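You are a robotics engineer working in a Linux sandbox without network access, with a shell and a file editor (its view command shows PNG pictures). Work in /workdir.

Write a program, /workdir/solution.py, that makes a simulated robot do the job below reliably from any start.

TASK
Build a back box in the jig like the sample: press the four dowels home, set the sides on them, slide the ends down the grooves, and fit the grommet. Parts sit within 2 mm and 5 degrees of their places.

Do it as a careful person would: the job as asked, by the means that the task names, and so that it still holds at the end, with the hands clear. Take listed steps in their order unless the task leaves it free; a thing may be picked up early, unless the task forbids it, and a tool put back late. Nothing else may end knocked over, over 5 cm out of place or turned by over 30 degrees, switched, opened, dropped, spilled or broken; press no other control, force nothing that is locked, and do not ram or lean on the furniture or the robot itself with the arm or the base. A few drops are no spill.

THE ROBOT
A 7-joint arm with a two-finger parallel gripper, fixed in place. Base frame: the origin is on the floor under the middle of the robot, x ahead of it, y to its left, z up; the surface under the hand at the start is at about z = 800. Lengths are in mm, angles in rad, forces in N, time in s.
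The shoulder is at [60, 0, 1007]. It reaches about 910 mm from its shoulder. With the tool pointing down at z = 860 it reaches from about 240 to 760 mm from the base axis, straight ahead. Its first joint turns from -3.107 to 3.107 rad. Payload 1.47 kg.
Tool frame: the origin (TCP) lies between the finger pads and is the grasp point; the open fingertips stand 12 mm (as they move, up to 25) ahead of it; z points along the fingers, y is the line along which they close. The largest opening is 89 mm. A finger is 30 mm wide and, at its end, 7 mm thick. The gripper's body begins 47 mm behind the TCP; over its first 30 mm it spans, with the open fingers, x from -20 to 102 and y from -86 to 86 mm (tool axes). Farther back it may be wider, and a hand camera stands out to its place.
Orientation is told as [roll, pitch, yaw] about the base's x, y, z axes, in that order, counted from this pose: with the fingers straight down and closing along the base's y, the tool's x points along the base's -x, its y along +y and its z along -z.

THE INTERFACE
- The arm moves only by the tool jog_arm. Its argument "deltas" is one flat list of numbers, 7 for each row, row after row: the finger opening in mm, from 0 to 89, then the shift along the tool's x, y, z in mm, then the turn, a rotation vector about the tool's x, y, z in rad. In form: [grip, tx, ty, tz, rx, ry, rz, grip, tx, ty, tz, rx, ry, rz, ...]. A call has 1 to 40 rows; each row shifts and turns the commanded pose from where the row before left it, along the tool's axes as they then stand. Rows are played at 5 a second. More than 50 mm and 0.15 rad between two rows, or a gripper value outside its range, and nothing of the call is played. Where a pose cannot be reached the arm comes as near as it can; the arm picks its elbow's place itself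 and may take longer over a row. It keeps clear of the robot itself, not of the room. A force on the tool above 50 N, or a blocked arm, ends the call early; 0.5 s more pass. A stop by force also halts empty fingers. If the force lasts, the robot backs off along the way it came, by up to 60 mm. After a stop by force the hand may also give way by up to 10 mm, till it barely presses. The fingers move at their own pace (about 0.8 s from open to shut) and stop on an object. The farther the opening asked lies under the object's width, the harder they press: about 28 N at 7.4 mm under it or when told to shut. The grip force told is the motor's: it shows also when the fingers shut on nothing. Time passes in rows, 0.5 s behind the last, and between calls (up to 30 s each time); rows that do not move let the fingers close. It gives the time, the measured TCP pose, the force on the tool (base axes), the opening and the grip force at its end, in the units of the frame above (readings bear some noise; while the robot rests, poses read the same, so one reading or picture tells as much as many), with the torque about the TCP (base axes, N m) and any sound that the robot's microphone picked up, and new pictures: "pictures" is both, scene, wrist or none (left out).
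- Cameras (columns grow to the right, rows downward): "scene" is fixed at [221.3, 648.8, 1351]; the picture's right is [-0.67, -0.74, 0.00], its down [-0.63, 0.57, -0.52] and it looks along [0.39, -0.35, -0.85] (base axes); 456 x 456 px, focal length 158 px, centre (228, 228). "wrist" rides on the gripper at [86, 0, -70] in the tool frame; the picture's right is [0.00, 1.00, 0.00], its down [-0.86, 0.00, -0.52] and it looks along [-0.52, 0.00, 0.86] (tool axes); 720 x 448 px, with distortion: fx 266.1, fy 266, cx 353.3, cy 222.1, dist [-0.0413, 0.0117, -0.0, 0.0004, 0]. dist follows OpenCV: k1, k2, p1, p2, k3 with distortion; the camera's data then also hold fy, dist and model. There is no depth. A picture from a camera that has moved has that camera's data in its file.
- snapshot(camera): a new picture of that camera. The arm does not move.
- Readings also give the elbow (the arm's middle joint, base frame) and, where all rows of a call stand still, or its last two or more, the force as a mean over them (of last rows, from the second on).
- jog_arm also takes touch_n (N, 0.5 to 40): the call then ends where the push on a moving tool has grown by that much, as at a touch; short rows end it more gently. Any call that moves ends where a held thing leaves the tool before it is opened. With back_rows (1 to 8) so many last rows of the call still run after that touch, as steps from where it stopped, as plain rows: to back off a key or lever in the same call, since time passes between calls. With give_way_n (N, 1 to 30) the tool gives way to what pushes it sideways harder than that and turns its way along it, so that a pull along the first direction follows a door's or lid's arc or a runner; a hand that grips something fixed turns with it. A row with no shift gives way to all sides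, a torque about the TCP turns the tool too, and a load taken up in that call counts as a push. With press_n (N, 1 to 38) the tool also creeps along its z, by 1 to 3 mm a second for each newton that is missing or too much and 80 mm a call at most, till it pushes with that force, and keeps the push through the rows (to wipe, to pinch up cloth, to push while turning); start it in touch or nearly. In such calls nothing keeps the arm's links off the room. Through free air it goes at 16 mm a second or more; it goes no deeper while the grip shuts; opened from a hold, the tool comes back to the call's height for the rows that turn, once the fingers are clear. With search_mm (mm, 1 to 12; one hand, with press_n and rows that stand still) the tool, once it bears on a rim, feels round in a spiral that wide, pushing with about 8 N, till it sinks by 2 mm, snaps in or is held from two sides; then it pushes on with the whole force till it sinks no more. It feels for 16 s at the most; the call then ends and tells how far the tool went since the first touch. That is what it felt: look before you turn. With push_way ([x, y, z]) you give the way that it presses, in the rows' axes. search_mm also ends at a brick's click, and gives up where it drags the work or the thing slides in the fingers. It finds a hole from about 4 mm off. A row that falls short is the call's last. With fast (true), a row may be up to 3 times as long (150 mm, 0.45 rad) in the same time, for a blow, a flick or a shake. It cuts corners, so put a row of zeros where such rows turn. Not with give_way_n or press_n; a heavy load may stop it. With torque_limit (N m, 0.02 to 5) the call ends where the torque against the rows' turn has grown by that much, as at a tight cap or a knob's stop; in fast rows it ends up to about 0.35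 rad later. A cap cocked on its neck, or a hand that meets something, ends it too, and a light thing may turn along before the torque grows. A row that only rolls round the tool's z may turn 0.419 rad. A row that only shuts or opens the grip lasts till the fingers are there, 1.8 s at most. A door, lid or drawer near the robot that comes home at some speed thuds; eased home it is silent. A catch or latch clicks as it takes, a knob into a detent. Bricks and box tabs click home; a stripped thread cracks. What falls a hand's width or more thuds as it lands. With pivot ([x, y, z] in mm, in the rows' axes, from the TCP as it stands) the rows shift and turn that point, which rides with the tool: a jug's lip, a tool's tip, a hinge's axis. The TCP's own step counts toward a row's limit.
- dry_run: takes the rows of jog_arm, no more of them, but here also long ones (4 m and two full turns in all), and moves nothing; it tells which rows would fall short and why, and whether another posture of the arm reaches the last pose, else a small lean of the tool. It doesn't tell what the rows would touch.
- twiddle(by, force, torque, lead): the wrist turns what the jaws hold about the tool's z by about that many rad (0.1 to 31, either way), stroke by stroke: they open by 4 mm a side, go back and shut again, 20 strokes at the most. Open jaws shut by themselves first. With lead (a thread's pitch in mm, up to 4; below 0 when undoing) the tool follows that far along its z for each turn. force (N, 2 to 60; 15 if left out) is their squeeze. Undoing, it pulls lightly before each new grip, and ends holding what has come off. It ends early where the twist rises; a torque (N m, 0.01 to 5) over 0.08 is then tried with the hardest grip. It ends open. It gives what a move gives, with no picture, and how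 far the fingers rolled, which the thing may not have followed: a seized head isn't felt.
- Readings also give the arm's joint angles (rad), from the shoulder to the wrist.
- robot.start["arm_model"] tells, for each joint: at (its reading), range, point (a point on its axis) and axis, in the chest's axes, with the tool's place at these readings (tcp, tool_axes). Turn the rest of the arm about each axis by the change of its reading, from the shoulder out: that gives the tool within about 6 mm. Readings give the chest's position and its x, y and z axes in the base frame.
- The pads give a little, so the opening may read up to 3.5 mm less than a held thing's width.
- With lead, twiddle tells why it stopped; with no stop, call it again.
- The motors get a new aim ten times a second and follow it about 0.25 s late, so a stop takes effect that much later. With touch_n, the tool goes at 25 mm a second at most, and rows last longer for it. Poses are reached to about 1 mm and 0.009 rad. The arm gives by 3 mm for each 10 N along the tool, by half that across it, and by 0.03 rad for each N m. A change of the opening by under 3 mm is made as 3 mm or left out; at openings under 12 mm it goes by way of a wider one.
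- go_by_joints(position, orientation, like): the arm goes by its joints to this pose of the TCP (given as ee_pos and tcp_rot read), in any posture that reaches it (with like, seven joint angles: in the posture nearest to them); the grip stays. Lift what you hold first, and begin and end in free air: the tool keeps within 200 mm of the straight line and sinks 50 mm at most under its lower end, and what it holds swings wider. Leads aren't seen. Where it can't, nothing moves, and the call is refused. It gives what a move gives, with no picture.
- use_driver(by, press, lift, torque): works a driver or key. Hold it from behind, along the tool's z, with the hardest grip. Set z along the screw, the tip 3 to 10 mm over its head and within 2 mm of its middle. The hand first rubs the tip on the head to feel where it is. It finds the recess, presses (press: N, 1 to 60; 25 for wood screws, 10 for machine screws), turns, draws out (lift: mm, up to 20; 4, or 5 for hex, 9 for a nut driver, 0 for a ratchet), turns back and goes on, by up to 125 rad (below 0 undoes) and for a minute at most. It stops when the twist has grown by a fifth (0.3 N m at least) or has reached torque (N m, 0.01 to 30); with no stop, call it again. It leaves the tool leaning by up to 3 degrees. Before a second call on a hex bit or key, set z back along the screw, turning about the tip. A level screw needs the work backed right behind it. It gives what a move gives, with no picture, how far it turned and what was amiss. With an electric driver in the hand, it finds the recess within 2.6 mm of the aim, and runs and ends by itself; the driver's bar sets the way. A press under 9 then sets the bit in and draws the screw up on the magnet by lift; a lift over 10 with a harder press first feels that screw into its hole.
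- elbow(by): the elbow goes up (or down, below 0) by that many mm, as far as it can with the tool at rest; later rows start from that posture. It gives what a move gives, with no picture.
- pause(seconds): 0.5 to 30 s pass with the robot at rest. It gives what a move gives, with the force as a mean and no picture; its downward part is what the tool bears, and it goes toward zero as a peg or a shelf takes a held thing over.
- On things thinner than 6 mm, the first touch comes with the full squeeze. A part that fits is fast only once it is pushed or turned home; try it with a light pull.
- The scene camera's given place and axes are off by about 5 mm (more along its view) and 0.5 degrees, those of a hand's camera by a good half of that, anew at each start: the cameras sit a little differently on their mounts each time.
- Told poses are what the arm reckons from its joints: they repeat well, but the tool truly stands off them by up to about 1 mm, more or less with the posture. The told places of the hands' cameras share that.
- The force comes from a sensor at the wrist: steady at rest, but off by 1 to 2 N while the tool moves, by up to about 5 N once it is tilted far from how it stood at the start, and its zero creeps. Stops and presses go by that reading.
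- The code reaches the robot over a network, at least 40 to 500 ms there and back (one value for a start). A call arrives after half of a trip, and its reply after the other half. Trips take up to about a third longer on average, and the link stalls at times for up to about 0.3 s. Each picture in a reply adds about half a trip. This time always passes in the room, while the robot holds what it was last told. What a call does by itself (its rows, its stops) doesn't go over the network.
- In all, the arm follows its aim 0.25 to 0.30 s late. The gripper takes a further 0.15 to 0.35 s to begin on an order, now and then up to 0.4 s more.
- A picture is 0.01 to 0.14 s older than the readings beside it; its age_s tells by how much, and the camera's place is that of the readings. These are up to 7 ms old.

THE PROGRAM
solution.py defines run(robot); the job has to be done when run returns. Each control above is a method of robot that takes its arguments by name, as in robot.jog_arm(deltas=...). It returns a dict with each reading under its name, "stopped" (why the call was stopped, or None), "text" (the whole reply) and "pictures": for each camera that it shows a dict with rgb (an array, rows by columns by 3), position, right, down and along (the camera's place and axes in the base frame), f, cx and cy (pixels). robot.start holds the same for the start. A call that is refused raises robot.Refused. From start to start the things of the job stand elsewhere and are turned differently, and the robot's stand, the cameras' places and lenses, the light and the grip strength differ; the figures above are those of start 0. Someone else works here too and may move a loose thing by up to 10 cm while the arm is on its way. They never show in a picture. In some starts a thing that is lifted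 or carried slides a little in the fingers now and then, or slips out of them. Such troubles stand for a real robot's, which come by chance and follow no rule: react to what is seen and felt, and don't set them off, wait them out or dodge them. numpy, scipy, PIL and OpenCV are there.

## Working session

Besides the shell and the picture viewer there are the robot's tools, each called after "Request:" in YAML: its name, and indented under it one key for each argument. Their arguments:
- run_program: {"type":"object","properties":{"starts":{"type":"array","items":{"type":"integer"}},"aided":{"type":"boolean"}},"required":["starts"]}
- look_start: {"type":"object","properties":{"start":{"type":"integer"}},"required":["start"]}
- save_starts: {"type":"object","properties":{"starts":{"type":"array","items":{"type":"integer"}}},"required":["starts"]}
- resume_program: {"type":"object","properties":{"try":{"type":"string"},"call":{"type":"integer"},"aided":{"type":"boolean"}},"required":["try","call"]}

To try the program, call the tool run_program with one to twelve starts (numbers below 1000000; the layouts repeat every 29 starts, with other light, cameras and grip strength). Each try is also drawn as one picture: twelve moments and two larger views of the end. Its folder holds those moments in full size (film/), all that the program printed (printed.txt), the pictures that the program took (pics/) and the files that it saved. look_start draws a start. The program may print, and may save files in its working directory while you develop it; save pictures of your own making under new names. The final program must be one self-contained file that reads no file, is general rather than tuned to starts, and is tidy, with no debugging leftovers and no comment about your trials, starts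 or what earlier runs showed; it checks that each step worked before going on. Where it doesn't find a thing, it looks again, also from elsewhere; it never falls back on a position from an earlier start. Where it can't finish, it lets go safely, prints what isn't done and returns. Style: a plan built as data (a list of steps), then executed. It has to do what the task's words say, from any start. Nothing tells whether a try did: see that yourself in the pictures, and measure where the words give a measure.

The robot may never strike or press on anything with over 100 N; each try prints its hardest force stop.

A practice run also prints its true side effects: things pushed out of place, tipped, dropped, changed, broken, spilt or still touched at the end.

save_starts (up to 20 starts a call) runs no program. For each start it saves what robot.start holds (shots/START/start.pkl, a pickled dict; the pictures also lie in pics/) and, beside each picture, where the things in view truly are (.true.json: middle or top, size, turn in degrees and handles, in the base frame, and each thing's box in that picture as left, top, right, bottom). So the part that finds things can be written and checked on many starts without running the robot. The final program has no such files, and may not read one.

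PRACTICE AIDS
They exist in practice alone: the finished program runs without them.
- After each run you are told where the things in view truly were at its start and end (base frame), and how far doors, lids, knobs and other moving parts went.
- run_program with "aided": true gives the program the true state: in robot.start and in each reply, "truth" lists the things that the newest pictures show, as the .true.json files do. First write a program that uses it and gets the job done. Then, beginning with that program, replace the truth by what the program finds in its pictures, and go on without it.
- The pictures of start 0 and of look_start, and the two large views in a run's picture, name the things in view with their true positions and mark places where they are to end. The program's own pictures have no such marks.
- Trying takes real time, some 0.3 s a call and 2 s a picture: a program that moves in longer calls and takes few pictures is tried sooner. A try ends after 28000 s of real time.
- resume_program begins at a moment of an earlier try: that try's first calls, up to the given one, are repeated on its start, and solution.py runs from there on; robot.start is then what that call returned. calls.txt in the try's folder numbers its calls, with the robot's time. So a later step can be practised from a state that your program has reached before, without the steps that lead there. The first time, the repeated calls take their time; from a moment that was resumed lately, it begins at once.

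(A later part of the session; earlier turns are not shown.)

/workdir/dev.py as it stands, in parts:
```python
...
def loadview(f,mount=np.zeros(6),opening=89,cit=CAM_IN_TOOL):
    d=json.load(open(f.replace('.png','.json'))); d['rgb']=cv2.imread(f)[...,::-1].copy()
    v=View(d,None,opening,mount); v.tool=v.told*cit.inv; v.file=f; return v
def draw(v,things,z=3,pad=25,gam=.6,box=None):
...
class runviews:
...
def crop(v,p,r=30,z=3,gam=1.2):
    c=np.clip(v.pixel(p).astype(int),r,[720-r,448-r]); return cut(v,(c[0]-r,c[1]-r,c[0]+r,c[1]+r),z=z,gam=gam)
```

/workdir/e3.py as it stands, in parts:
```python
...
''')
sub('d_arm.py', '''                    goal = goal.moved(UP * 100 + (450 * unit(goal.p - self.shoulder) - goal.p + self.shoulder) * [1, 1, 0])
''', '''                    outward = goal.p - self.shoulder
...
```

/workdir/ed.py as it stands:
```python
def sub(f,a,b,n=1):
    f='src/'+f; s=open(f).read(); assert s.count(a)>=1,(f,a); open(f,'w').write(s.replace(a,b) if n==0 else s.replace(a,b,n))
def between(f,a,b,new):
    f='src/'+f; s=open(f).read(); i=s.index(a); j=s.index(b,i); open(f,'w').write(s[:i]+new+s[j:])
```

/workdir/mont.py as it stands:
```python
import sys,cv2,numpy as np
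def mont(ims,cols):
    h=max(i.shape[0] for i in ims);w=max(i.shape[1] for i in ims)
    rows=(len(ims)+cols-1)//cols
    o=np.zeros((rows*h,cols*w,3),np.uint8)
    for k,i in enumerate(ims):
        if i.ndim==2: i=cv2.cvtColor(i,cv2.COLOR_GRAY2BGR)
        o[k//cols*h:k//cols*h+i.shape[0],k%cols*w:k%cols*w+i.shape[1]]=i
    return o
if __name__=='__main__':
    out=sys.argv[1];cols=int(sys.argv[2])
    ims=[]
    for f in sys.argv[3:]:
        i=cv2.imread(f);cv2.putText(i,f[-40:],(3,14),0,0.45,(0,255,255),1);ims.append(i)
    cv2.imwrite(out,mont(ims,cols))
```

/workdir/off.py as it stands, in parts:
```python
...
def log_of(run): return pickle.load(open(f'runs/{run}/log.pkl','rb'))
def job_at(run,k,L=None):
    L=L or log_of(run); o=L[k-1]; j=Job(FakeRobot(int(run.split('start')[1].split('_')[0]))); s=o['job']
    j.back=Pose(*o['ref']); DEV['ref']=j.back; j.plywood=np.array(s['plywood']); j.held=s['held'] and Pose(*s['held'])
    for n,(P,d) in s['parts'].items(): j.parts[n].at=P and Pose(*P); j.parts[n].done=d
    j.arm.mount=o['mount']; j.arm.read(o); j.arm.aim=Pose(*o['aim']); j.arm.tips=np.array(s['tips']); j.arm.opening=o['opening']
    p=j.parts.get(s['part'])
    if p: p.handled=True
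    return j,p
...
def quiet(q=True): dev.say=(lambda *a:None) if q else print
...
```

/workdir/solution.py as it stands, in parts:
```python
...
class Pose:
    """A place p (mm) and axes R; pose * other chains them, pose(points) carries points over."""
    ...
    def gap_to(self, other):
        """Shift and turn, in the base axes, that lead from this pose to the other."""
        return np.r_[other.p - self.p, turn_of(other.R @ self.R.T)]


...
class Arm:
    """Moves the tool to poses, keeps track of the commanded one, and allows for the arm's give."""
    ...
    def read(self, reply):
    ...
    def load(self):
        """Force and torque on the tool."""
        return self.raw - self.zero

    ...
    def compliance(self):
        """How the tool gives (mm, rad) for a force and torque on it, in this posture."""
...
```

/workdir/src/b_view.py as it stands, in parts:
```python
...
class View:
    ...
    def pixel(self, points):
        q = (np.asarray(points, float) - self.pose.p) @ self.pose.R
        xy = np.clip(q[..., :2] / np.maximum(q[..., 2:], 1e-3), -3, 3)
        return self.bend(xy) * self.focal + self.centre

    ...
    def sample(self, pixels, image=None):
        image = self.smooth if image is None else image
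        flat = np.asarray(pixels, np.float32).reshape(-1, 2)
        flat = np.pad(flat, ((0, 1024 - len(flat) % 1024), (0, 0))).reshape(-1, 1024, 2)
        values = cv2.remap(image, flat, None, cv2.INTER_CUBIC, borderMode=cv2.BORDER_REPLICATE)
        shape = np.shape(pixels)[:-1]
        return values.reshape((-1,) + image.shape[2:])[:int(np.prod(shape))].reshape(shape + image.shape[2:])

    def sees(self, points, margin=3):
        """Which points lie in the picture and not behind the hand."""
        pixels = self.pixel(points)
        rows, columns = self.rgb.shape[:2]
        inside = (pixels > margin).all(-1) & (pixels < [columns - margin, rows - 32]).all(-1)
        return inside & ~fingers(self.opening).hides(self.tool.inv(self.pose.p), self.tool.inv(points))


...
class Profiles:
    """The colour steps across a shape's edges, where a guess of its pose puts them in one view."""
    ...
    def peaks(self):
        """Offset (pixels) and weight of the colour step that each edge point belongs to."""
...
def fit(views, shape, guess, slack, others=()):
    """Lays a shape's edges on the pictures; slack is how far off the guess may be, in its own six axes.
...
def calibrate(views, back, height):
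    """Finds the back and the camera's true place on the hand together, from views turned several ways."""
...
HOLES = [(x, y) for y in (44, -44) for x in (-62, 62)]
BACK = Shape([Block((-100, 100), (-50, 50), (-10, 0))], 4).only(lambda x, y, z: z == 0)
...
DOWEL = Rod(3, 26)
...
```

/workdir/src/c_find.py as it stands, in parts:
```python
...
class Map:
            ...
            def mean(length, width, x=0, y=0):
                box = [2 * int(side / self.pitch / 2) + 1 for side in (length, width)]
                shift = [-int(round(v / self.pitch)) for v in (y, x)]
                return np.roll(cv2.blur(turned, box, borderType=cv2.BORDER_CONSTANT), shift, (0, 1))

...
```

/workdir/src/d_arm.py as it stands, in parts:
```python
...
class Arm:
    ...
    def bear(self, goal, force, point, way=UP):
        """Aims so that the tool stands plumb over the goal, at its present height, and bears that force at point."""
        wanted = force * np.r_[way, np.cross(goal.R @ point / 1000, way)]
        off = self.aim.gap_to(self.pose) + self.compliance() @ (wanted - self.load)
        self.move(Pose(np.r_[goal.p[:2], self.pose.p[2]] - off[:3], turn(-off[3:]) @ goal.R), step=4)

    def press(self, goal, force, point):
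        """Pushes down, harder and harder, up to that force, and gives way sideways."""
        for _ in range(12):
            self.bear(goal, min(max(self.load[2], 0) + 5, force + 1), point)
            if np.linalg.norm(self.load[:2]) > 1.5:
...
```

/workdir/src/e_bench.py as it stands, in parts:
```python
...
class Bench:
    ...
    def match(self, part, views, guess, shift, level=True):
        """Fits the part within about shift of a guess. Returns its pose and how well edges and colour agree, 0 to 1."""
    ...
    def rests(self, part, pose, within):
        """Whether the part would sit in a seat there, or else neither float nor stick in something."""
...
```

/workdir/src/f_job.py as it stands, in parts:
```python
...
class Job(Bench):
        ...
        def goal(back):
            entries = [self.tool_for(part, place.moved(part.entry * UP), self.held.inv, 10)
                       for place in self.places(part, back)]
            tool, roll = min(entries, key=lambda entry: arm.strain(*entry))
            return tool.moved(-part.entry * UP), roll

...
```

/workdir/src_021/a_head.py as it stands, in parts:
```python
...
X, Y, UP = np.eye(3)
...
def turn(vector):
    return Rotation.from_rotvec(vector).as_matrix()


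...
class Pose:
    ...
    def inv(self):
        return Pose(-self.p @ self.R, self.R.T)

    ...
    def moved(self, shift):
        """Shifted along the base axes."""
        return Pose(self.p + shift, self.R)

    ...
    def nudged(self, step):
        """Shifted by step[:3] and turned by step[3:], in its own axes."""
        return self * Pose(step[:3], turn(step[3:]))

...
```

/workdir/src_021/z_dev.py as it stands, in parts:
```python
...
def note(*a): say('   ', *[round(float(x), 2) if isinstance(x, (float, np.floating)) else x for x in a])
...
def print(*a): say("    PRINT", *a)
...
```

Request:
resume_program:
  try: "022_start125"
  call: 53

```text
start 125: the program ran to its end; ended at 202 s after 0 calls; force stops 0; side effects: none; picture: runs/026_start125/film.png
truly, at the start (base frame, mm): grooved side middle [135.0, 581.0, 821.0], turned 51.0 degrees; grooved side middle [-21.0, 731.0, 821.0], turned 80.0 degrees; plain end middle [364.0, 356.0, 825.0], turned -47.0 degrees; notched end middle [396.0, 321.0, 825.0], turned -47.0 degrees; cable grommet middle [384.0, 583.0, 813.0], turned -67.0 degrees; sample box middle [529.0, 450.0, 826.0], turned -47.0 degrees; plywood back middle [251.0, 498.0, 811.0], turned -47.0 degrees
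truly, at the end (base frame, mm): grooved side middle [135.0, 581.0, 821.0], turned 51.0 degrees; grooved side middle [-21.0, 731.0, 821.0], turned 80.0 degrees; plain end middle [364.0, 356.0, 825.0], turned -47.0 degrees; notched end middle [396.0, 321.0, 825.0], turned -47.0 degrees; cable grommet middle [384.0, 583.0, 813.0], turned -67.0 degrees; plywood back middle [251.0, 498.0, 811.0], turned -47.0 degrees; four-switch carton middle [304.0, 680.0, 815.0], turned 97.0 degrees; two-socket carton middle [297.0, 739.0, 815.0], turned 97.0 degrees; three-socket carton middle [396.0, 686.0, 829.0], turned -85.0 degrees; two-socket carton middle [290.0, 798.0, 815.0], turned -83.0 degrees; two-socket carton middle [174.0, 816.0, 815.0], turned -83.0 degrees; three-socket carton middle [390.0, 783.0, 835.0], turned -83.0 degrees; four-switch carton middle [283.0, 856.0, 815.0], turned 97.0 degrees; four-switch carton middle [167.0, 874.0, 815.0], turned 97.0 degrees; three-socket carton middle [382.0, 855.0, 835.0], turned -84.0 degrees; sample box middle [529.0, 450.0, 826.0], turned -47.0 degrees
truly, parts that move: shipping carton lid turns from 0 (shut) to 170 (open) degrees: -0 at the start, -0 to -0 on the way, -0 at the end
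time_s: 201.7
ee_pos: [243.9, 575.8, 859.4]
tcp_rot: [-0.004, 0.007, -2.39]
contact_force: [-0.4, 0.6, 0.6]
mean force: [-0.14, 0.86, 0.61]
torque: [-0.08, -0.05, 0.01]
width: 0.0
gripper_force: 22.3
joint angles: [1.45, 0.562, -0.234, 1.602, 0.15, 0.988, 0.417]
elbow: [96.2, 196.0, 1228.0]
joints allow a turn about the tool's z of: [2.793, -4.014]
chest position: [-0.0, -0.1, 1007.0]
chest axes: [[1.0, 0.0, 0.0], [0.0, 1.0, 0.0], [0.0, 0.0, 1.0]] None ['stopped', 'text', 'time_s', 'ee_pos', 'tcp_rot', 'contact_force', 'mean force', 'torque', 'width', 'gripper_force', 'joint angles', 'elbow', "joints allow a turn about the tool's z of", 'chest position', 'chest axes', 'pictures', 'arm_model']
```

```bash
cd /workdir && cp sol_022.py solution.py; cat >> solution.py <<'EOF'

def run(robot):
    print([l for l in robot.start["text"].split("\n") if not l.startswith(("chest", "joint", "elbow", "grip"))], robot.start.get("stopped"))
    r = robot.jog_arm(deltas=[0.0] * 21)
    print(r["ee_pos"], r["contact_force"])
EOF
```

```text
(no output)
```

Request:
resume_program:
  try: "022_start125"
  call: 51

```text
start 125: the program ran to its end; ended at 200 s after 1 calls; force stops 0; side effects: bb dowel1 is still touched; picture: runs/027_start125/film.png
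truly, at the start (base frame, mm): grooved side middle [135.0, 581.0, 821.0], turned 51.0 degrees; grooved side middle [-21.0, 731.0, 821.0], turned 80.0 degrees; plain end middle [364.0, 356.0, 825.0], turned -47.0 degrees; notched end middle [396.0, 321.0, 825.0], turned -47.0 degrees; cable grommet middle [384.0, 583.0, 813.0], turned -67.0 degrees; sample box middle [529.0, 450.0, 826.0], turned -47.0 degrees; plywood back middle [251.0, 498.0, 811.0], turned -47.0 degrees
truly, at the end (base frame, mm): grooved side middle [135.0, 581.0, 821.0], turned 51.0 degrees; grooved side middle [-21.0, 731.0, 821.0], turned 80.0 degrees; plain end middle [364.0, 356.0, 825.0], turned -47.0 degrees; notched end middle [396.0, 321.0, 825.0], turned -47.0 degrees; cable grommet middle [384.0, 583.0, 813.0], turned -67.0 degrees; wooden dowel middle [241.0, 574.0, 821.0], turned -47.0 degrees; plywood back middle [251.0, 498.0, 811.0], turned -47.0 degrees; four-switch carton middle [304.0, 680.0, 815.0], turned 97.0 degrees; two-socket carton middle [297.0, 739.0, 815.0], turned 97.0 degrees; three-socket carton middle [396.0, 686.0, 829.0], turned -85.0 degrees; two-socket carton middle [290.0, 798.0, 815.0], turned -83.0 degrees; two-socket carton middle [174.0, 816.0, 815.0], turned -83.0 degrees; three-socket carton middle [390.0, 783.0, 835.0], turned -83.0 degrees; four-switch carton middle [283.0, 856.0, 815.0], turned 97.0 degrees; four-switch carton middle [167.0, 874.0, 815.0], turned 97.0 degrees; three-socket carton middle [382.0, 855.0, 835.0], turned -84.0 degrees
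truly, parts that move: shipping carton lid turns from 0 (shut) to 170 (open) degrees: -0 at the start, -0 to -0 on the way, -0 at the end
['time_s: 198.2', 'ee_pos: [242.4, 574.9, 860.7]', 'tcp_rot: [0.0, -0.004, -2.395]', 'contact_force: [0.7, 1.5, 33.0]', 'mean force: [0.75, 1.31, 33.17]', 'torque: [-0.18, 0.02, 0.01]', 'width: 0.0'] None
[241.5, 574.4, 858.1] [0.6, 1.9, 3.2]
```

Request:
resume_program:
  try: "022_start125"
  call: 54

```text
start 125: the program ran to its end; ended at 206 s after 1 calls; force stops 0; side effects: none; picture: runs/028_start125/film.png
truly, at the start (base frame, mm): grooved side middle [135.0, 581.0, 821.0], turned 51.0 degrees; grooved side middle [-21.0, 731.0, 821.0], turned 80.0 degrees; plain end middle [364.0, 356.0, 825.0], turned -47.0 degrees; notched end middle [396.0, 321.0, 825.0], turned -47.0 degrees; cable grommet middle [384.0, 583.0, 813.0], turned -67.0 degrees; sample box middle [529.0, 450.0, 826.0], turned -47.0 degrees; plywood back middle [251.0, 498.0, 811.0], turned -47.0 degrees
truly, at the end (base frame, mm): grooved side middle [135.0, 581.0, 821.0], turned 51.0 degrees; grooved side middle [-21.0, 731.0, 821.0], turned 80.0 degrees; plain end middle [364.0, 356.0, 825.0], turned -47.0 degrees; notched end middle [396.0, 321.0, 825.0], turned -47.0 degrees; cable grommet middle [384.0, 583.0, 813.0], turned -67.0 degrees; wooden dowel middle [241.0, 574.0, 821.0], turned -47.0 degrees; wooden dowel middle [190.0, 380.0, 817.0], turned -47.0 degrees; plywood back middle [251.0, 498.0, 811.0], turned -47.0 degrees; four-switch carton middle [304.0, 680.0, 815.0], turned 97.0 degrees; two-socket carton middle [297.0, 739.0, 815.0], turned 97.0 degrees; three-socket carton middle [396.0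, 686.0, 829.0], turned -85.0 degrees; two-socket carton middle [290.0, 798.0, 815.0], turned -83.0 degrees; three-socket carton middle [390.0, 783.0, 835.0], turned -83.0 degrees; two-socket carton middle [174.0, 816.0, 815.0], turned -83.0 degrees; four-switch carton middle [283.0, 856.0, 815.0], turned 97.0 degrees; three-socket carton middle [382.0, 855.0, 835.0], turned -84.0 degrees
['time_s: 204.2', 'ee_pos: [243.5, 575.4, 891.8]', 'tcp_rot: [-0.005, 0.007, -2.39]', 'contact_force: [-0.1, 0.6, 0.5]', 'mean force: [-0.01, 0.72, 0.56]', 'torque: [-0.09, 0.0, 0.01]', 'width: 0.0'] None
[243.5, 575.4, 891.7] [-0.1, 0.6, 0.5]
```

```bash
cd /workdir && cp sol_022.py solution.py; cat >> solution.py <<'EOF'

def run(robot):
    show = lambda r: print([l for l in r["text"].split("\n") if not l.startswith(("chest", "joint", "elbow", "grip", "tcp", "torque", "width"))], r.get("stopped"))
    show(robot.start)
    show(robot.jog_arm(deltas=[0.0] * 21))
EOF
```

```text
(no output)
```

Request:
resume_program:
  try: "022_start125"
  call: 52

```text
start 125: the program ran to its end; ended at 202 s after 1 calls; force stops 0; side effects: bb dowel1 is still touched; picture: runs/029_start125/film.png
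truly, at the start (base frame, mm): grooved side middle [135.0, 581.0, 821.0], turned 51.0 degrees; grooved side middle [-21.0, 731.0, 821.0], turned 80.0 degrees; plain end middle [364.0, 356.0, 825.0], turned -47.0 degrees; notched end middle [396.0, 321.0, 825.0], turned -47.0 degrees; cable grommet middle [384.0, 583.0, 813.0], turned -67.0 degrees; sample box middle [529.0, 450.0, 826.0], turned -47.0 degrees; plywood back middle [251.0, 498.0, 811.0], turned -47.0 degrees
truly, at the end (base frame, mm): grooved side middle [135.0, 581.0, 821.0], turned 51.0 degrees; grooved side middle [-21.0, 731.0, 821.0], turned 80.0 degrees; plain end middle [364.0, 356.0, 825.0], turned -47.0 degrees; notched end middle [396.0, 321.0, 825.0], turned -47.0 degrees; cable grommet middle [384.0, 583.0, 813.0], turned -67.0 degrees; wooden dowel middle [241.0, 574.0, 821.0], turned -47.0 degrees; plywood back middle [251.0, 498.0, 811.0], turned -47.0 degrees; four-switch carton middle [304.0, 680.0, 815.0], turned 97.0 degrees; two-socket carton middle [297.0, 739.0, 815.0], turned 97.0 degrees; three-socket carton middle [396.0, 686.0, 829.0], turned -85.0 degrees; two-socket carton middle [290.0, 798.0, 815.0], turned -83.0 degrees; two-socket carton middle [174.0, 816.0, 815.0], turned -83.0 degrees; three-socket carton middle [390.0, 783.0, 835.0], turned -83.0 degrees; four-switch carton middle [283.0, 856.0, 815.0], turned 97.0 degrees; four-switch carton middle [167.0, 874.0, 815.0], turned 97.0 degrees; three-socket carton middle [382.0, 855.0, 835.0], turned -84.0 degrees
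['time_s: 200.2', 'ee_pos: [242.2, 574.9, 858.3]', 'contact_force: [-0.9, -0.1, 3.3]', 'mean force: [-0.88, 0.0, 3.51]', 'heard: snap'] None
['time_s: 201.7', 'ee_pos: [242.3, 574.9, 858.3]', 'contact_force: [-0.5, 0.1, 3.5]', 'mean force: [-0.79, 0.07, 3.44]'] None
```

```bash
cd /workdir && cp sol_022.py solution.py; cat off.py; cat > t13.py <<'EOF'
from dev import *
S=pickle.load(open(sorted(glob.glob('shots/*/start.pkl'))[0],'rb'))
class R: start=S
arm=Arm(R)
res={}
for f in sorted(glob.glob('runs/02[013]*/log.pkl')+glob.glob('runs/019*/log.pkl')):
    for i,o in enumerate(pickle.load(open(f,'rb'))):
        if o.get('stopped') or 'out of reach' in o['text']: continue
        arm.read(o); aim=Pose(*o['aim'])
        s=aim.gap_to(arm.pose)-arm.compliance()@o['load']
        res.setdefault(o['who'].split('<')[0],[]).append((np.linalg.norm(s[:3]),f[5:-8],i+1,o['load'][2]))
for k,v in res.items():
    v.sort(reverse=True); print(k,len(v),np.percentile([x[0] for x in v],[50,90,99]),[(round(a,1),b,c,round(d)) for a,b,c,d in v[:3]] if v[0][0]>3 else '')
EOF
python3 t13.py | sed 's/np.float64//g'
```

```text
"""offline replay helpers"""
from dev import *
import warnings; warnings.simplefilter('ignore')
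class FakeRobot:
    def __init__(s,n): s.start=pickle.load(open(f'shots/{n%29}/start.pkl','rb'))
def log_of(run): return pickle.load(open(f'runs/{run}/log.pkl','rb'))
def job_at(run,k,L=None):
    L=L or log_of(run); o=L[k-1]; j=Job(FakeRobot(int(run.split('start')[1].split('_')[0]))); s=o['job']
    j.back=Pose(*o['ref']); DEV['ref']=j.back; j.plywood=np.array(s['plywood']); j.held=s['held'] and Pose(*s['held'])
    for n,(P,d) in s['parts'].items(): j.parts[n].at=P and Pose(*P); j.parts[n].done=d
    j.arm.mount=o['mount']; j.arm.read(o); j.arm.aim=Pose(*o['aim']); j.arm.tips=np.array(s['tips']); j.arm.opening=o['opening']
    p=j.parts.get(s['part'])
    if p: p.handled=True
    return j,p
def truths(run,k0,k1,name,L=None):
    L=L or log_of(run); seen=[]
    for k in range(k0,min(k1,len(L))+1):
        T=L[k-1].get('truth') or []
        if isinstance(T,dict): T=T['things']
        b=Pose(*L[-1]['ref'])
        for t in T:
            if name in t['name']:
                s=f"{b.inv(t['centre']).round()} yaw {wrap(t['yaw']-np.degrees(b.yaw),360):.0f} tilt {t['tilt']}"
                if s not in seen: seen.append(s); print(' ',k,s)
import dev
def quiet(q=True): dev.say=(lambda *a:None) if q else print
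quiet()
travel 2087 [0.67 1.17 1.75] 
settle 1146 [0.65 1.07 1.49] 
rise 1415 [0.6  1.02 1.53] 
pick 335 [0.58 0.92 1.31] 
grip 895 [0.61 0.99 1.46] 
stand_in_hole 112 [0.69 1.14 1.45] 
bear 1871 [0.77 1.36 1.96] 
press_home 9 [2.26 2.41 2.49] 
slide_in 73 [0.72 1.78 2.24] 
insert 30 [0.71 1.06 1.17] 
set_down 52 [0.54 0.88 1.23] 
move 28 [0.66 1.11 1.3 ] 
unwind 4 [0.74 0.81 0.81] 
```

```bash
cd /workdir && python3 - <<'EOF'
from ed import *
sub('d_arm.py','''turn(-off[3:]) @ goal.R), step=4)
''','''turn(-off[3:]) @ goal.R), step=4)
        unexplained = self.aim.gap_to(self.pose) - self.compliance() @ self.load
        if np.linalg.norm(unexplained[:3]) > 5:  # after a jolt the robot may have let go of its aim
            self.aim = Pose(self.aim.p + unexplained[:3], turn(unexplained[3:]) @ self.aim.R)
            note("RESYNC", unexplained)  #dev
''')
EOF
cat > t14.py <<'EOF'
from off import *
for s,name,ks in (('125','dowel 1',range(82,110)),('120','dowel 2',range(161,182))):
    L=log_of('023_start'+s); j,p=job_at('023_start'+s,45 if s=='125' else 85,L); print(p.name)
    place=j.back*p.place; ims=[]
    for k in ks:
        f=f'runs/022_start{s}/pics/{k:03d}_wrist.png'
        if not os.path.exists(f): continue
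        v=loadview(f,L[-1]['mount'])
        if not v.sees(place.p[None])[0]: continue
        pose,l=j.match(p,[v],place,3,False)
        hole=place(0,0,-5); ring=np.array([turn(a*UP)@(5,0,0) for a in np.arange(8)*np.pi/4])
        dk=lambda h: v.sample(v.pixel(h[None])).mean()/np.median(v.sample(v.pixel(h+ring)).mean(-1))
        print(k,round(np.linalg.norm(v.pose.p-place.p)),fmt(pose,place),round(l,2),'dark',np.array([dk(j.back(x,y,0)) if v.sees(j.back(x,y,0)[None])[0] else np.nan for x,y in HOLES]))
        ims.append(crop(v,place.p,22,3))
    cv2.imwrite(f'v/a{s}.png',mont(ims,10))
cv2.imwrite('v/a.png',mont([cv2.imread(f'v/a{s}.png') for s in ('125','120')],1))
EOF
python3 t14.py
```

```text
dowel 1
82 226 [-0.64 -0.58 -0.64] rpy [-7.03  6.18 -0.49] 0.78 dark [0.58 0.05 0.13 0.17]
83 203 [0.41 1.37 0.28] rpy [0.62 0.8  0.03] 1.0 dark [0.55 0.15 0.22 0.25]
84 203 [ 1.65 -2.57 -3.35] rpy [-13.97  -2.02   0.44] 0.86 dark [1.33  nan 0.21 0.12]
86 203 [-0.99  0.08 -1.85] rpy [1.34 4.75 0.01] 0.86 dark [1.   0.14 0.38 0.33]
87 138 [0.33 1.6  0.76] rpy [1.06 2.23 0.13] 0.92 dark [0.65 0.08 0.2  0.38]
89 138 [ 0.64  0.76 -4.83] rpy [ 2.28  3.03 -0.18] 0.81 dark [1.36 0.06 0.18 0.17]
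90 139 [-1.65  0.46 -3.29] rpy [-0.09  4.63  0.05] 0.86 dark [0.96 0.08 0.49 0.39]
91 168 [0.58 0.44 0.19] rpy [-3.08 -4.17  0.1 ] 0.8 dark [0.49  nan 0.1  0.03]
95 165 [0.35 0.48 0.51] rpy [-3.68 -3.45  0.14] 0.84 dark [0.53 0.18 0.09 0.04]
97 162 [0.   0.14 0.49] rpy [-0.24  1.36 -0.  ] 0.92 dark [0.62 0.19 0.04  nan]
99 186 [0.59 0.12 0.74] rpy [-6.03 -4.86  0.35] 0.8 dark [0.44 0.11 0.07 0.13]
102 177 [ 0.74  0.26 -0.15] rpy [-0.79 -0.58 -0.07] 0.83 dark [0.64 0.18 0.03 0.05]
104 367 [ 0.35  2.05 -2.19] rpy [-8.21  0.31  0.03] 0.62 dark [0.54 0.14 0.14 0.22]
106 308 [ 3.07  1.34 -1.83] rpy [ 4.05 -6.79 -0.64] 0.43 dark [1.28 0.09 0.2  0.18]
107 370 [-0.03 -0.02 -0.07] rpy [ 0.96 -0.28 -0.  ] 0.91 dark [0.66 0.03 0.16 0.22]
108 490 [-0.46  1.01 -0.16] rpy [ 2.21  1.42 -0.04] 0.96 dark [0.59 0.17 0.34 0.18]
dowel 2
161 199 [ 1.9   1.86 -0.87] rpy [-9.2   7.62 -0.43] 0.61 dark [0.78 1.08 0.24 0.27]
163 200 [ 0.51 -0.65 -1.96] rpy [ 1.16  1.99 -0.63] 1.0 dark [0.64 1.43  nan 0.2 ]
164 201 [-2.19  0.46 -2.24] rpy [11.26 -0.95  0.37] 0.59 dark [0.56 1.33 0.35 0.16]
165 126 [-1.64 -1.66  0.09] rpy [-4.76 -8.74  0.31] 0.41 dark [ nan 1.37  nan 0.13]
166 147 [ 1.57 -0.54  1.44] rpy [-0.34  4.2   0.09] 0.32 dark [ nan 1.23 0.23 0.11]
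168 156 [1.9  2.39 3.9 ] rpy [-0.33  4.98 -0.34] 0.43 dark [ nan 0.79 0.35 0.1 ]
169 137 [ 0.71  3.45 -1.6 ] rpy [-4.24  8.85 -0.76] 0.78 dark [ nan 1.09 0.25 0.24]
170 136 [-0.63 -0.31 -3.1 ] rpy [0.96 3.47 0.49] 0.95 dark [0.6  1.49 0.14 0.14]
171 133 [-4.94  3.63 -5.13] rpy [14.85  2.12  1.57] 0.74 dark [0.53 1.43 0.31 0.18]
172 137 [ 2.9  -1.43 -1.25] rpy [-10.23  -4.01   0.94] 0.52 dark [ nan 1.41  nan 0.04]
175 149 [0.58 0.85 1.19] rpy [-6.71 -7.79  0.39] 0.56 dark [0.48 0.98 0.22 0.14]
176 144 [-2.45  1.45  0.05] rpy [-7.96  4.37 -0.17] 0.46 dark [ nan 1.53  nan 0.11]
177 160 [-0.14 -0.47  0.53] rpy [6.24 0.51 0.16] 0.43 dark [0.75 1.41 0.18 0.06]
178 147 [1.28 0.47 1.79] rpy [-6.68  0.27 -0.01] 0.24 dark [0.56 1.09 0.18 0.14]
180 195 [-1.94 -1.23 -2.62] rpy [10.91  8.34  0.52] 0.5 dark [ nan 0.45  nan 0.18]
```

View /workdir/v/a.png

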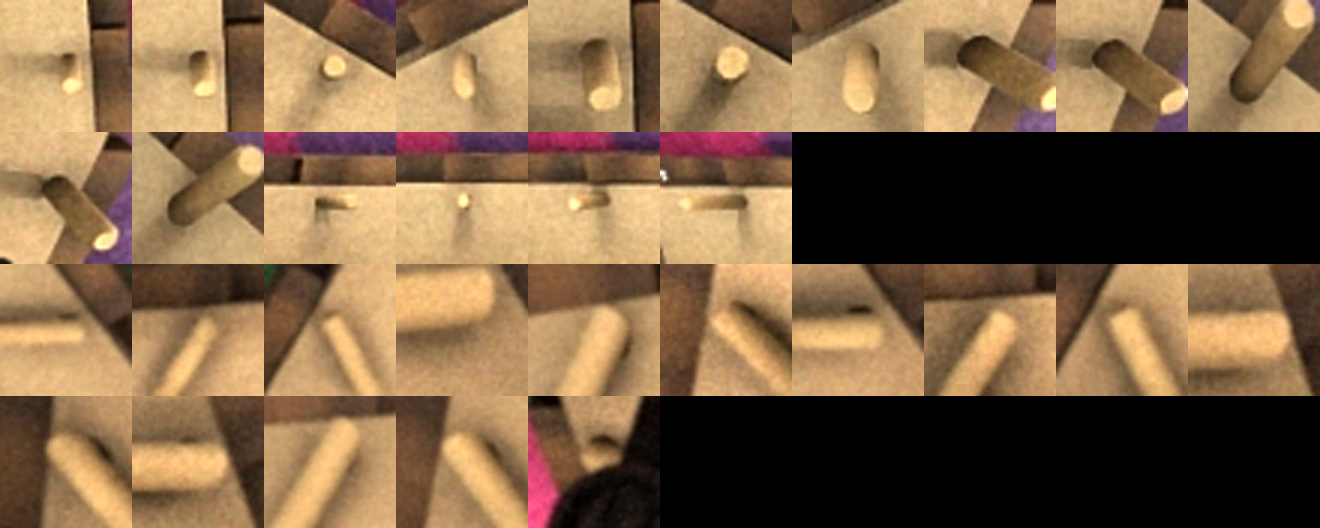

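```bash
cd /workdir && grep -h calib runs/02[013]*/trace.txt runs/019*/trace.txt runs/018*/trace.txt | awk '{print $(NF-2) ":" $NF}' | sort | tr '\n' ' '; cat > t15.py <<'EOF'
from off import *
s='125'
L=log_of('023_start'+s); j,p=job_at('023_start'+s,45,L); place=j.back*p.place
LV=lambda ks:[loadview(f'runs/022_start{s}/pics/{k:03d}_wrist.png',L[-1]['mount']) for k in ks]
for ks in ((82,83,84),(86,87,89)):
    for g,sh in ((place,5),(place,3),(place.moved(5*UP),5)):
        pose,l=j.match(p,LV(ks),g,sh,False); print(ks,fmt(pose,place),round(l,2),j.rests(p,pose,2.5))
V=runviews('023_start'+s); ims=[]
print([(k,V[k].who) for k in V if k<10])
for k in range(3,8):
    v=V[k]; pose,sh=fit([v],BACK,j.back,(2,2,2,.01,.01,.01)); print(k,fmt(pose),sh)
    v.pose=v.told; pose,sh=fit([v],BACK,Pose(*L[3]['ref']),(6,6,6,.015,.015,.03)); print('   told',fmt(pose),sh)
    ims.append(draw(v,[(BACK,pose)],z=1))
print(fmt(Pose(*L[3]['ref'])),L[-1]['mount']*[1,1,1,57,57,57])
cv2.imwrite('v/a.png',mont(ims,3))
EOF
python3 t15.py
```

```text
5:0.35 5:0.36 5:0.36 5:0.37 5:0.37 5:0.38 5:0.38 5:0.4 5:0.41 5:0.41 5:0.42 5:0.42 5:0.42 5:0.44 5:0.44 5:0.44 5:0.45 5:0.45 5:0.45 5:0.45 5:0.45 5:0.45 5:0.45 5:0.46 5:0.46 5:0.46 5:0.47 5:0.47 5:0.47 5:0.48 5:0.48 5:0.49 5:0.87 5:2.2 5:2.22 (82, 83, 84) [ 0.49 -2.28 -2.67] rpy [-12.54   0.83   0.02] 0.81 True
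(82, 83, 84) [ 0.56 -0.59 -2.08] rpy [-4.05  0.31  0.02] 0.83 True
(82, 83, 84) [ 0.56  0.11 -3.  ] rpy [1.55 0.34 0.01] 0.86 True
(86, 87, 89) [ 0.39  1.16 -0.74] rpy [2.83 2.26 0.08] 0.55 True
(86, 87, 89) [ 0.41  1.14 -0.72] rpy [2.73 2.13 0.07] 0.58 True
(86, 87, 89) [ 0.35  1.08 -0.83] rpy [2.72 2.56 0.11] 0.54 True
[(1, 'travel<look_at'), (2, 'travel<look_at'), (3, 'travel<go'), (4, 'travel<go'), (5, 'travel<go'), (6, 'travel<go'), (7, 'travel<go'), (8, 'travel<go')]
3 [0.19 0.11 0.27] rpy [-0.14  0.31 -0.03] 0.8402777777777778
   told [2.89 5.11 0.94] rpy [ 0.04  0.26 -0.26] 0.8333333333333334
4 [-0.13 -0.07 -0.26] rpy [ 0.08  0.05 -0.01] 0.8263888888888888
   told [-5.33  2.47  0.16] rpy [ 0.18  0.21 -0.25] 0.8263888888888888
5 [ 0.25 -0.06  0.02] rpy [-0.25  0.13 -0.03] 0.8333333333333334
   told [2.88 5.14 0.49] rpy [-0.09  0.03 -0.26] 0.8263888888888888
6 [-0.03 -0.65 -0.13] rpy [-0.04  0.07 -0.03] 0.8333333333333334
   told [5.15 5.3  0.88] rpy [-0.05 -0.6  -0.18] 0.5277777777777778
7 [0.23 0.06 0.18] rpy [-0.22 -0.02  0.02] 0.8333333333333334
   told [2.97 5.76 0.48] rpy [-0.06 -0.13 -0.21] 0.8402777777777778
[0.   5.72 1.6 ] rpy [ 0.    0.   -0.24] [-2.6   3.85  3.03 -0.17  0.04 -0.25]
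```

View /workdir/v/a.png

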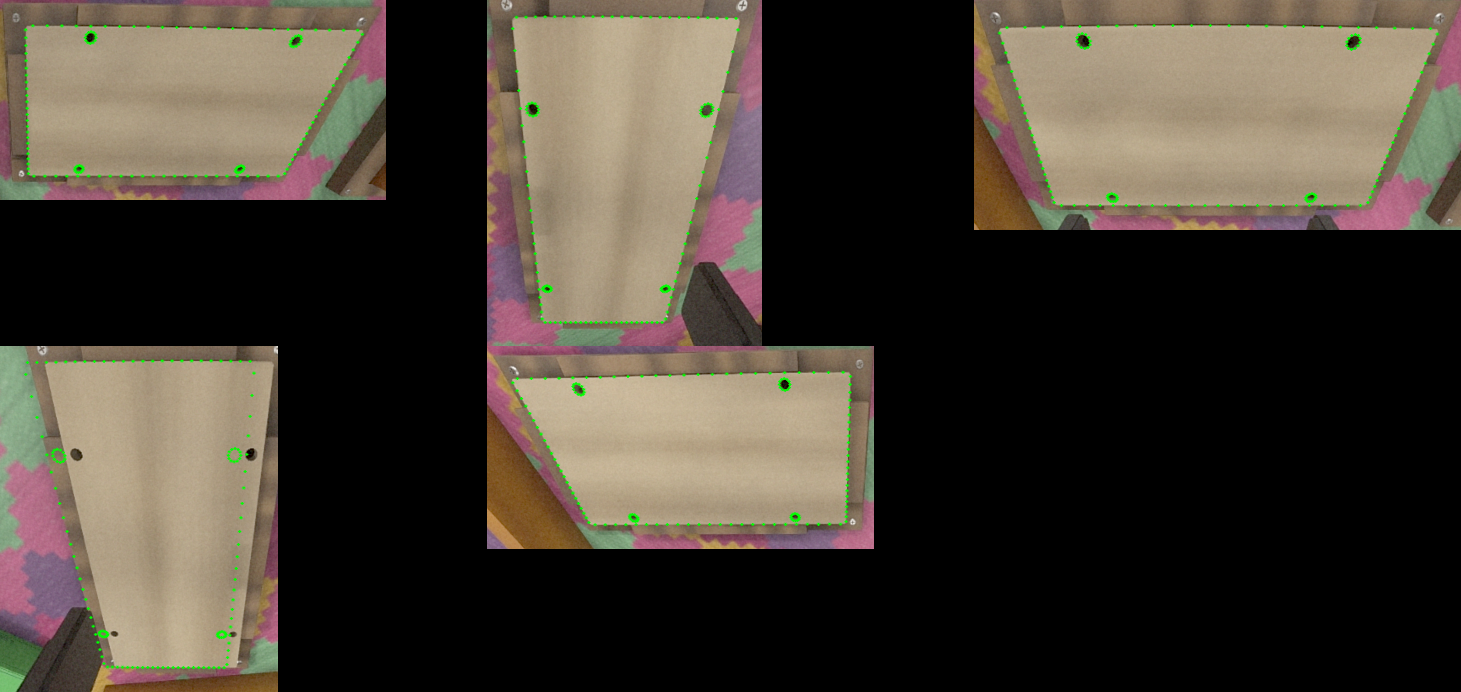

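```bash
cd /workdir && python3 - <<'EOF'
from ed import *
between('b_view.py','def calibrate(','# The parts, each about','''def calibrate(views, back, height):
    """Finds the back and the camera's true place on the hand together, from views turned several ways."""
    def misfit(values):
        pose, parts = Pose((*values[:2], height), yaw=values[2]), [values[3:6] / 10, values[6:] / 0.01]
        for view, found, offsets, weights in marks:
            view.pose = view.told.nudged(values[3:])
            parts.append((found.offsets(view, pose) - offsets) * np.sqrt(weights))
        return np.concatenate(parts)

    mount = np.zeros(6)
    for shifts in ((6, 10, 15), (2, 6)):
        marks = []
        for view in views:
            view.pose = view.told.nudged(mount)
            pose, share = max((fit([view], BACK, back, (shift, shift, shift, 0.015, 0.015, 0.03)) for shift in shifts),
                              key=lambda fitted: fitted[1])
            if share > 0.6:
                found = Profiles(view, BACK, pose, 1.5)
                marks.append((view, found, *found.peaks()))
        if len(marks) < 3:
            return None
        best = least_squares(misfit, np.r_[back.p[:2], back.yaw, mount], x_scale="jac").x
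        best = least_squares(misfit, best, x_scale="jac", loss="soft_l1", f_scale=0.3).x
        back, mount = Pose((*best[:2], height), yaw=best[2]), best[3:]
        note("calib", best, len(marks), "rms", np.sqrt(np.mean(misfit(best) ** 2)))  #dev
    return back, mount


''')
EOF
cat > t16.py <<'EOF'
from off import *
import time
for r in sorted(glob.glob('runs/02[013]*/log.pkl')+glob.glob('runs/01[789]*/log.pkl')):
    run=r.split('/')[1]; V=runviews(run); L=V.log
    k0=[i+1 for i,o in enumerate(L) if o['who'].startswith('rise<find')][0]
    vs=[V[k] for k in V if k<k0][-6:-1]; out=[]; dev.say=lambda *a: out.append((a[-3],a[-1])); t=time.time()
    b,m=calibrate(vs,Pose(*L[k0-2]['ref']),L[-1]['ref'][0][2])
    d=Pose(*L[-1]['ref']).inv(b.p)
    print(run[2:].replace('start',''),out[0],out[1][1],round(np.linalg.norm(d),2),round(np.linalg.norm(m[:2]),1),round(time.time()-t),end=' | ')
    if run=='023_start125': pickle.dump((b.p,b.R,m),open('v/cal125.pkl','wb'))
s='125'
L=log_of('023_start'+s); j,p=job_at('023_start'+s,45,L); *b,m=pickle.load(open('v/cal125.pkl','rb')); j.back=Pose(*b); place=j.back*p.place; quiet()
LV=lambda ks:[loadview(f'runs/022_start{s}/pics/{k:03d}_wrist.png',m) for k in ks]
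print()
for ks in ((82,83,84),(86,87,89)):
    for g,sh in ((place,5),(place,3),(place.moved(5*UP),5)):
        pose,l=j.match(p,LV(ks),g,sh,False); print(ks,fmt(pose,place),round(l,2),j.rests(p,pose,2.5))
cv2.imwrite('v/a.png',mont([draw(v,[(DOWEL,place)],z=6,pad=10) for v in LV((82,83,84,86,87,89))],6))
EOF
python3 t16.py
```

```text
7_31 (5, 0.4) 0.39 0.01 3.5 1 | 7_32 (5, 0.38) 0.38 0.01 4.3 1 | 7_33 (5, 0.43) 0.43 0.0 4.4 1 | 7_35 (5, 0.41) 0.41 0.0 3.0 1 | 7_38 (5, 0.37) 0.37 0.0 2.3 1 | 7_41 (5, 0.47) 0.48 0.01 4.0 1 | 7_42 (5, 0.52) 0.51 0.0 2.6 1 | 7_43 (5, 0.48) 0.47 0.0 0.8 1 | 7_44 (5, 0.46) 0.46 0.01 2.0 1 | 7_45 (5, 0.45) 0.46 0.01 1.7 1 | 7_50 (5, 0.43) 0.44 0.0 1.4 1 | 7_51 (5, 0.46) 0.45 0.01 2.6 1 | 8_21 (5, 0.45) 0.45 0.01 0.9 1 | 8_35 (5, 0.42) 0.42 0.0 3.0 1 | 8_45 (5, 0.45) 0.44 0.01 1.7 1 | 8_50 (5, 0.42) 0.41 0.01 1.5 1 | 8_51 (5, 0.46) 0.44 0.02 2.5 1 | 8_6 (5, 0.47) 0.47 0.0 1.4 1 | 9_1 (5, 0.42) 0.42 0.0 1.7 1 | 9_16 (5, 0.45) 0.45 0.01 2.1 1 | 9_21 (5, 0.44) 0.44 0.01 1.1 1 | 9_22 (5, 0.47) 0.47 0.01 2.7 1 | 9_3 (5, 0.44) 0.44 0.01 2.1 1 | 9_6 (5, 0.45) 0.45 0.0 1.1 1 | 0_3 (5, 0.46) 0.45 0.01 2.1 1 | 0_31 (5, 0.41) 0.4 0.01 3.5 1 | 0_38 (5, 0.37) 0.36 0.0 2.3 1 | 0_41 (5, 0.47) 0.48 0.0 3.9 1 | 0_43 (5, 0.47) 0.47 0.01 0.9 1 | 0_45 (5, 0.47) 0.47 0.0 1.7 1 | 0_50 (5, 0.43) 0.43 0.0 1.9 1 | 0_51 (5, 0.46) 0.46 0.01 2.7 1 | 1_38 (5, 0.37) 0.37 0.0 2.4 1 | 1_62 (5, 0.38) 0.38 0.0 3.7 1 | 1_63 (5, 0.4) 0.4 0.01 2.3 1 | 1_65 (5, 0.47) 0.47 0.22 4.0 1 | 1_66 (5, 0.4) 0.41 0.28 3.8 1 | 1_71 (5, 0.4) 0.42 0.0 1.9 1 | 1_73 (5, 0.35) 0.35 0.0 2.6 1 | 1_75 (5, 0.45) 0.45 0.0 2.2 1 | 1_76 (5, 0.36) 0.35 0.0 0.6 1 | 1_77 (5, 0.38) 0.38 0.0 2.0 1 | 1_81 (5, 0.49) 0.49 0.0 3.9 1 | 1_82 (5, 0.44) 0.43 0.0 1.3 1 | 3_120 (5, 0.46) 0.46 0.01 3.5 1 | 3_123 (5,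 0.38) 0.38 0.0 2.1 1 | 3_125 (5, 0.4) 0.4 0.29 5.0 1 | 
(82, 83, 84) [ 0.47 -0.21 -1.07] rpy [-3.11  1.07  0.01] 0.86 True
(82, 83, 84) [ 0.48 -0.41 -2.28] rpy [-1.36  0.52  0.01] 0.84 True
(82, 83, 84) [ 0.42  0.25 -0.79] rpy [-1.43  1.15 -0.01] 0.88 True
(86, 87, 89) [ 0.26  1.45 -0.1 ] rpy [3.56 2.77 0.16] 0.59 True
(86, 87, 89) [ 0.39 -0.34 -1.4 ] rpy [-1.73  1.76 -0.02] 0.75 True
(86, 87, 89) [ 0.31  1.4  -0.08] rpy [3.29 2.5  0.17] 0.56 True
```

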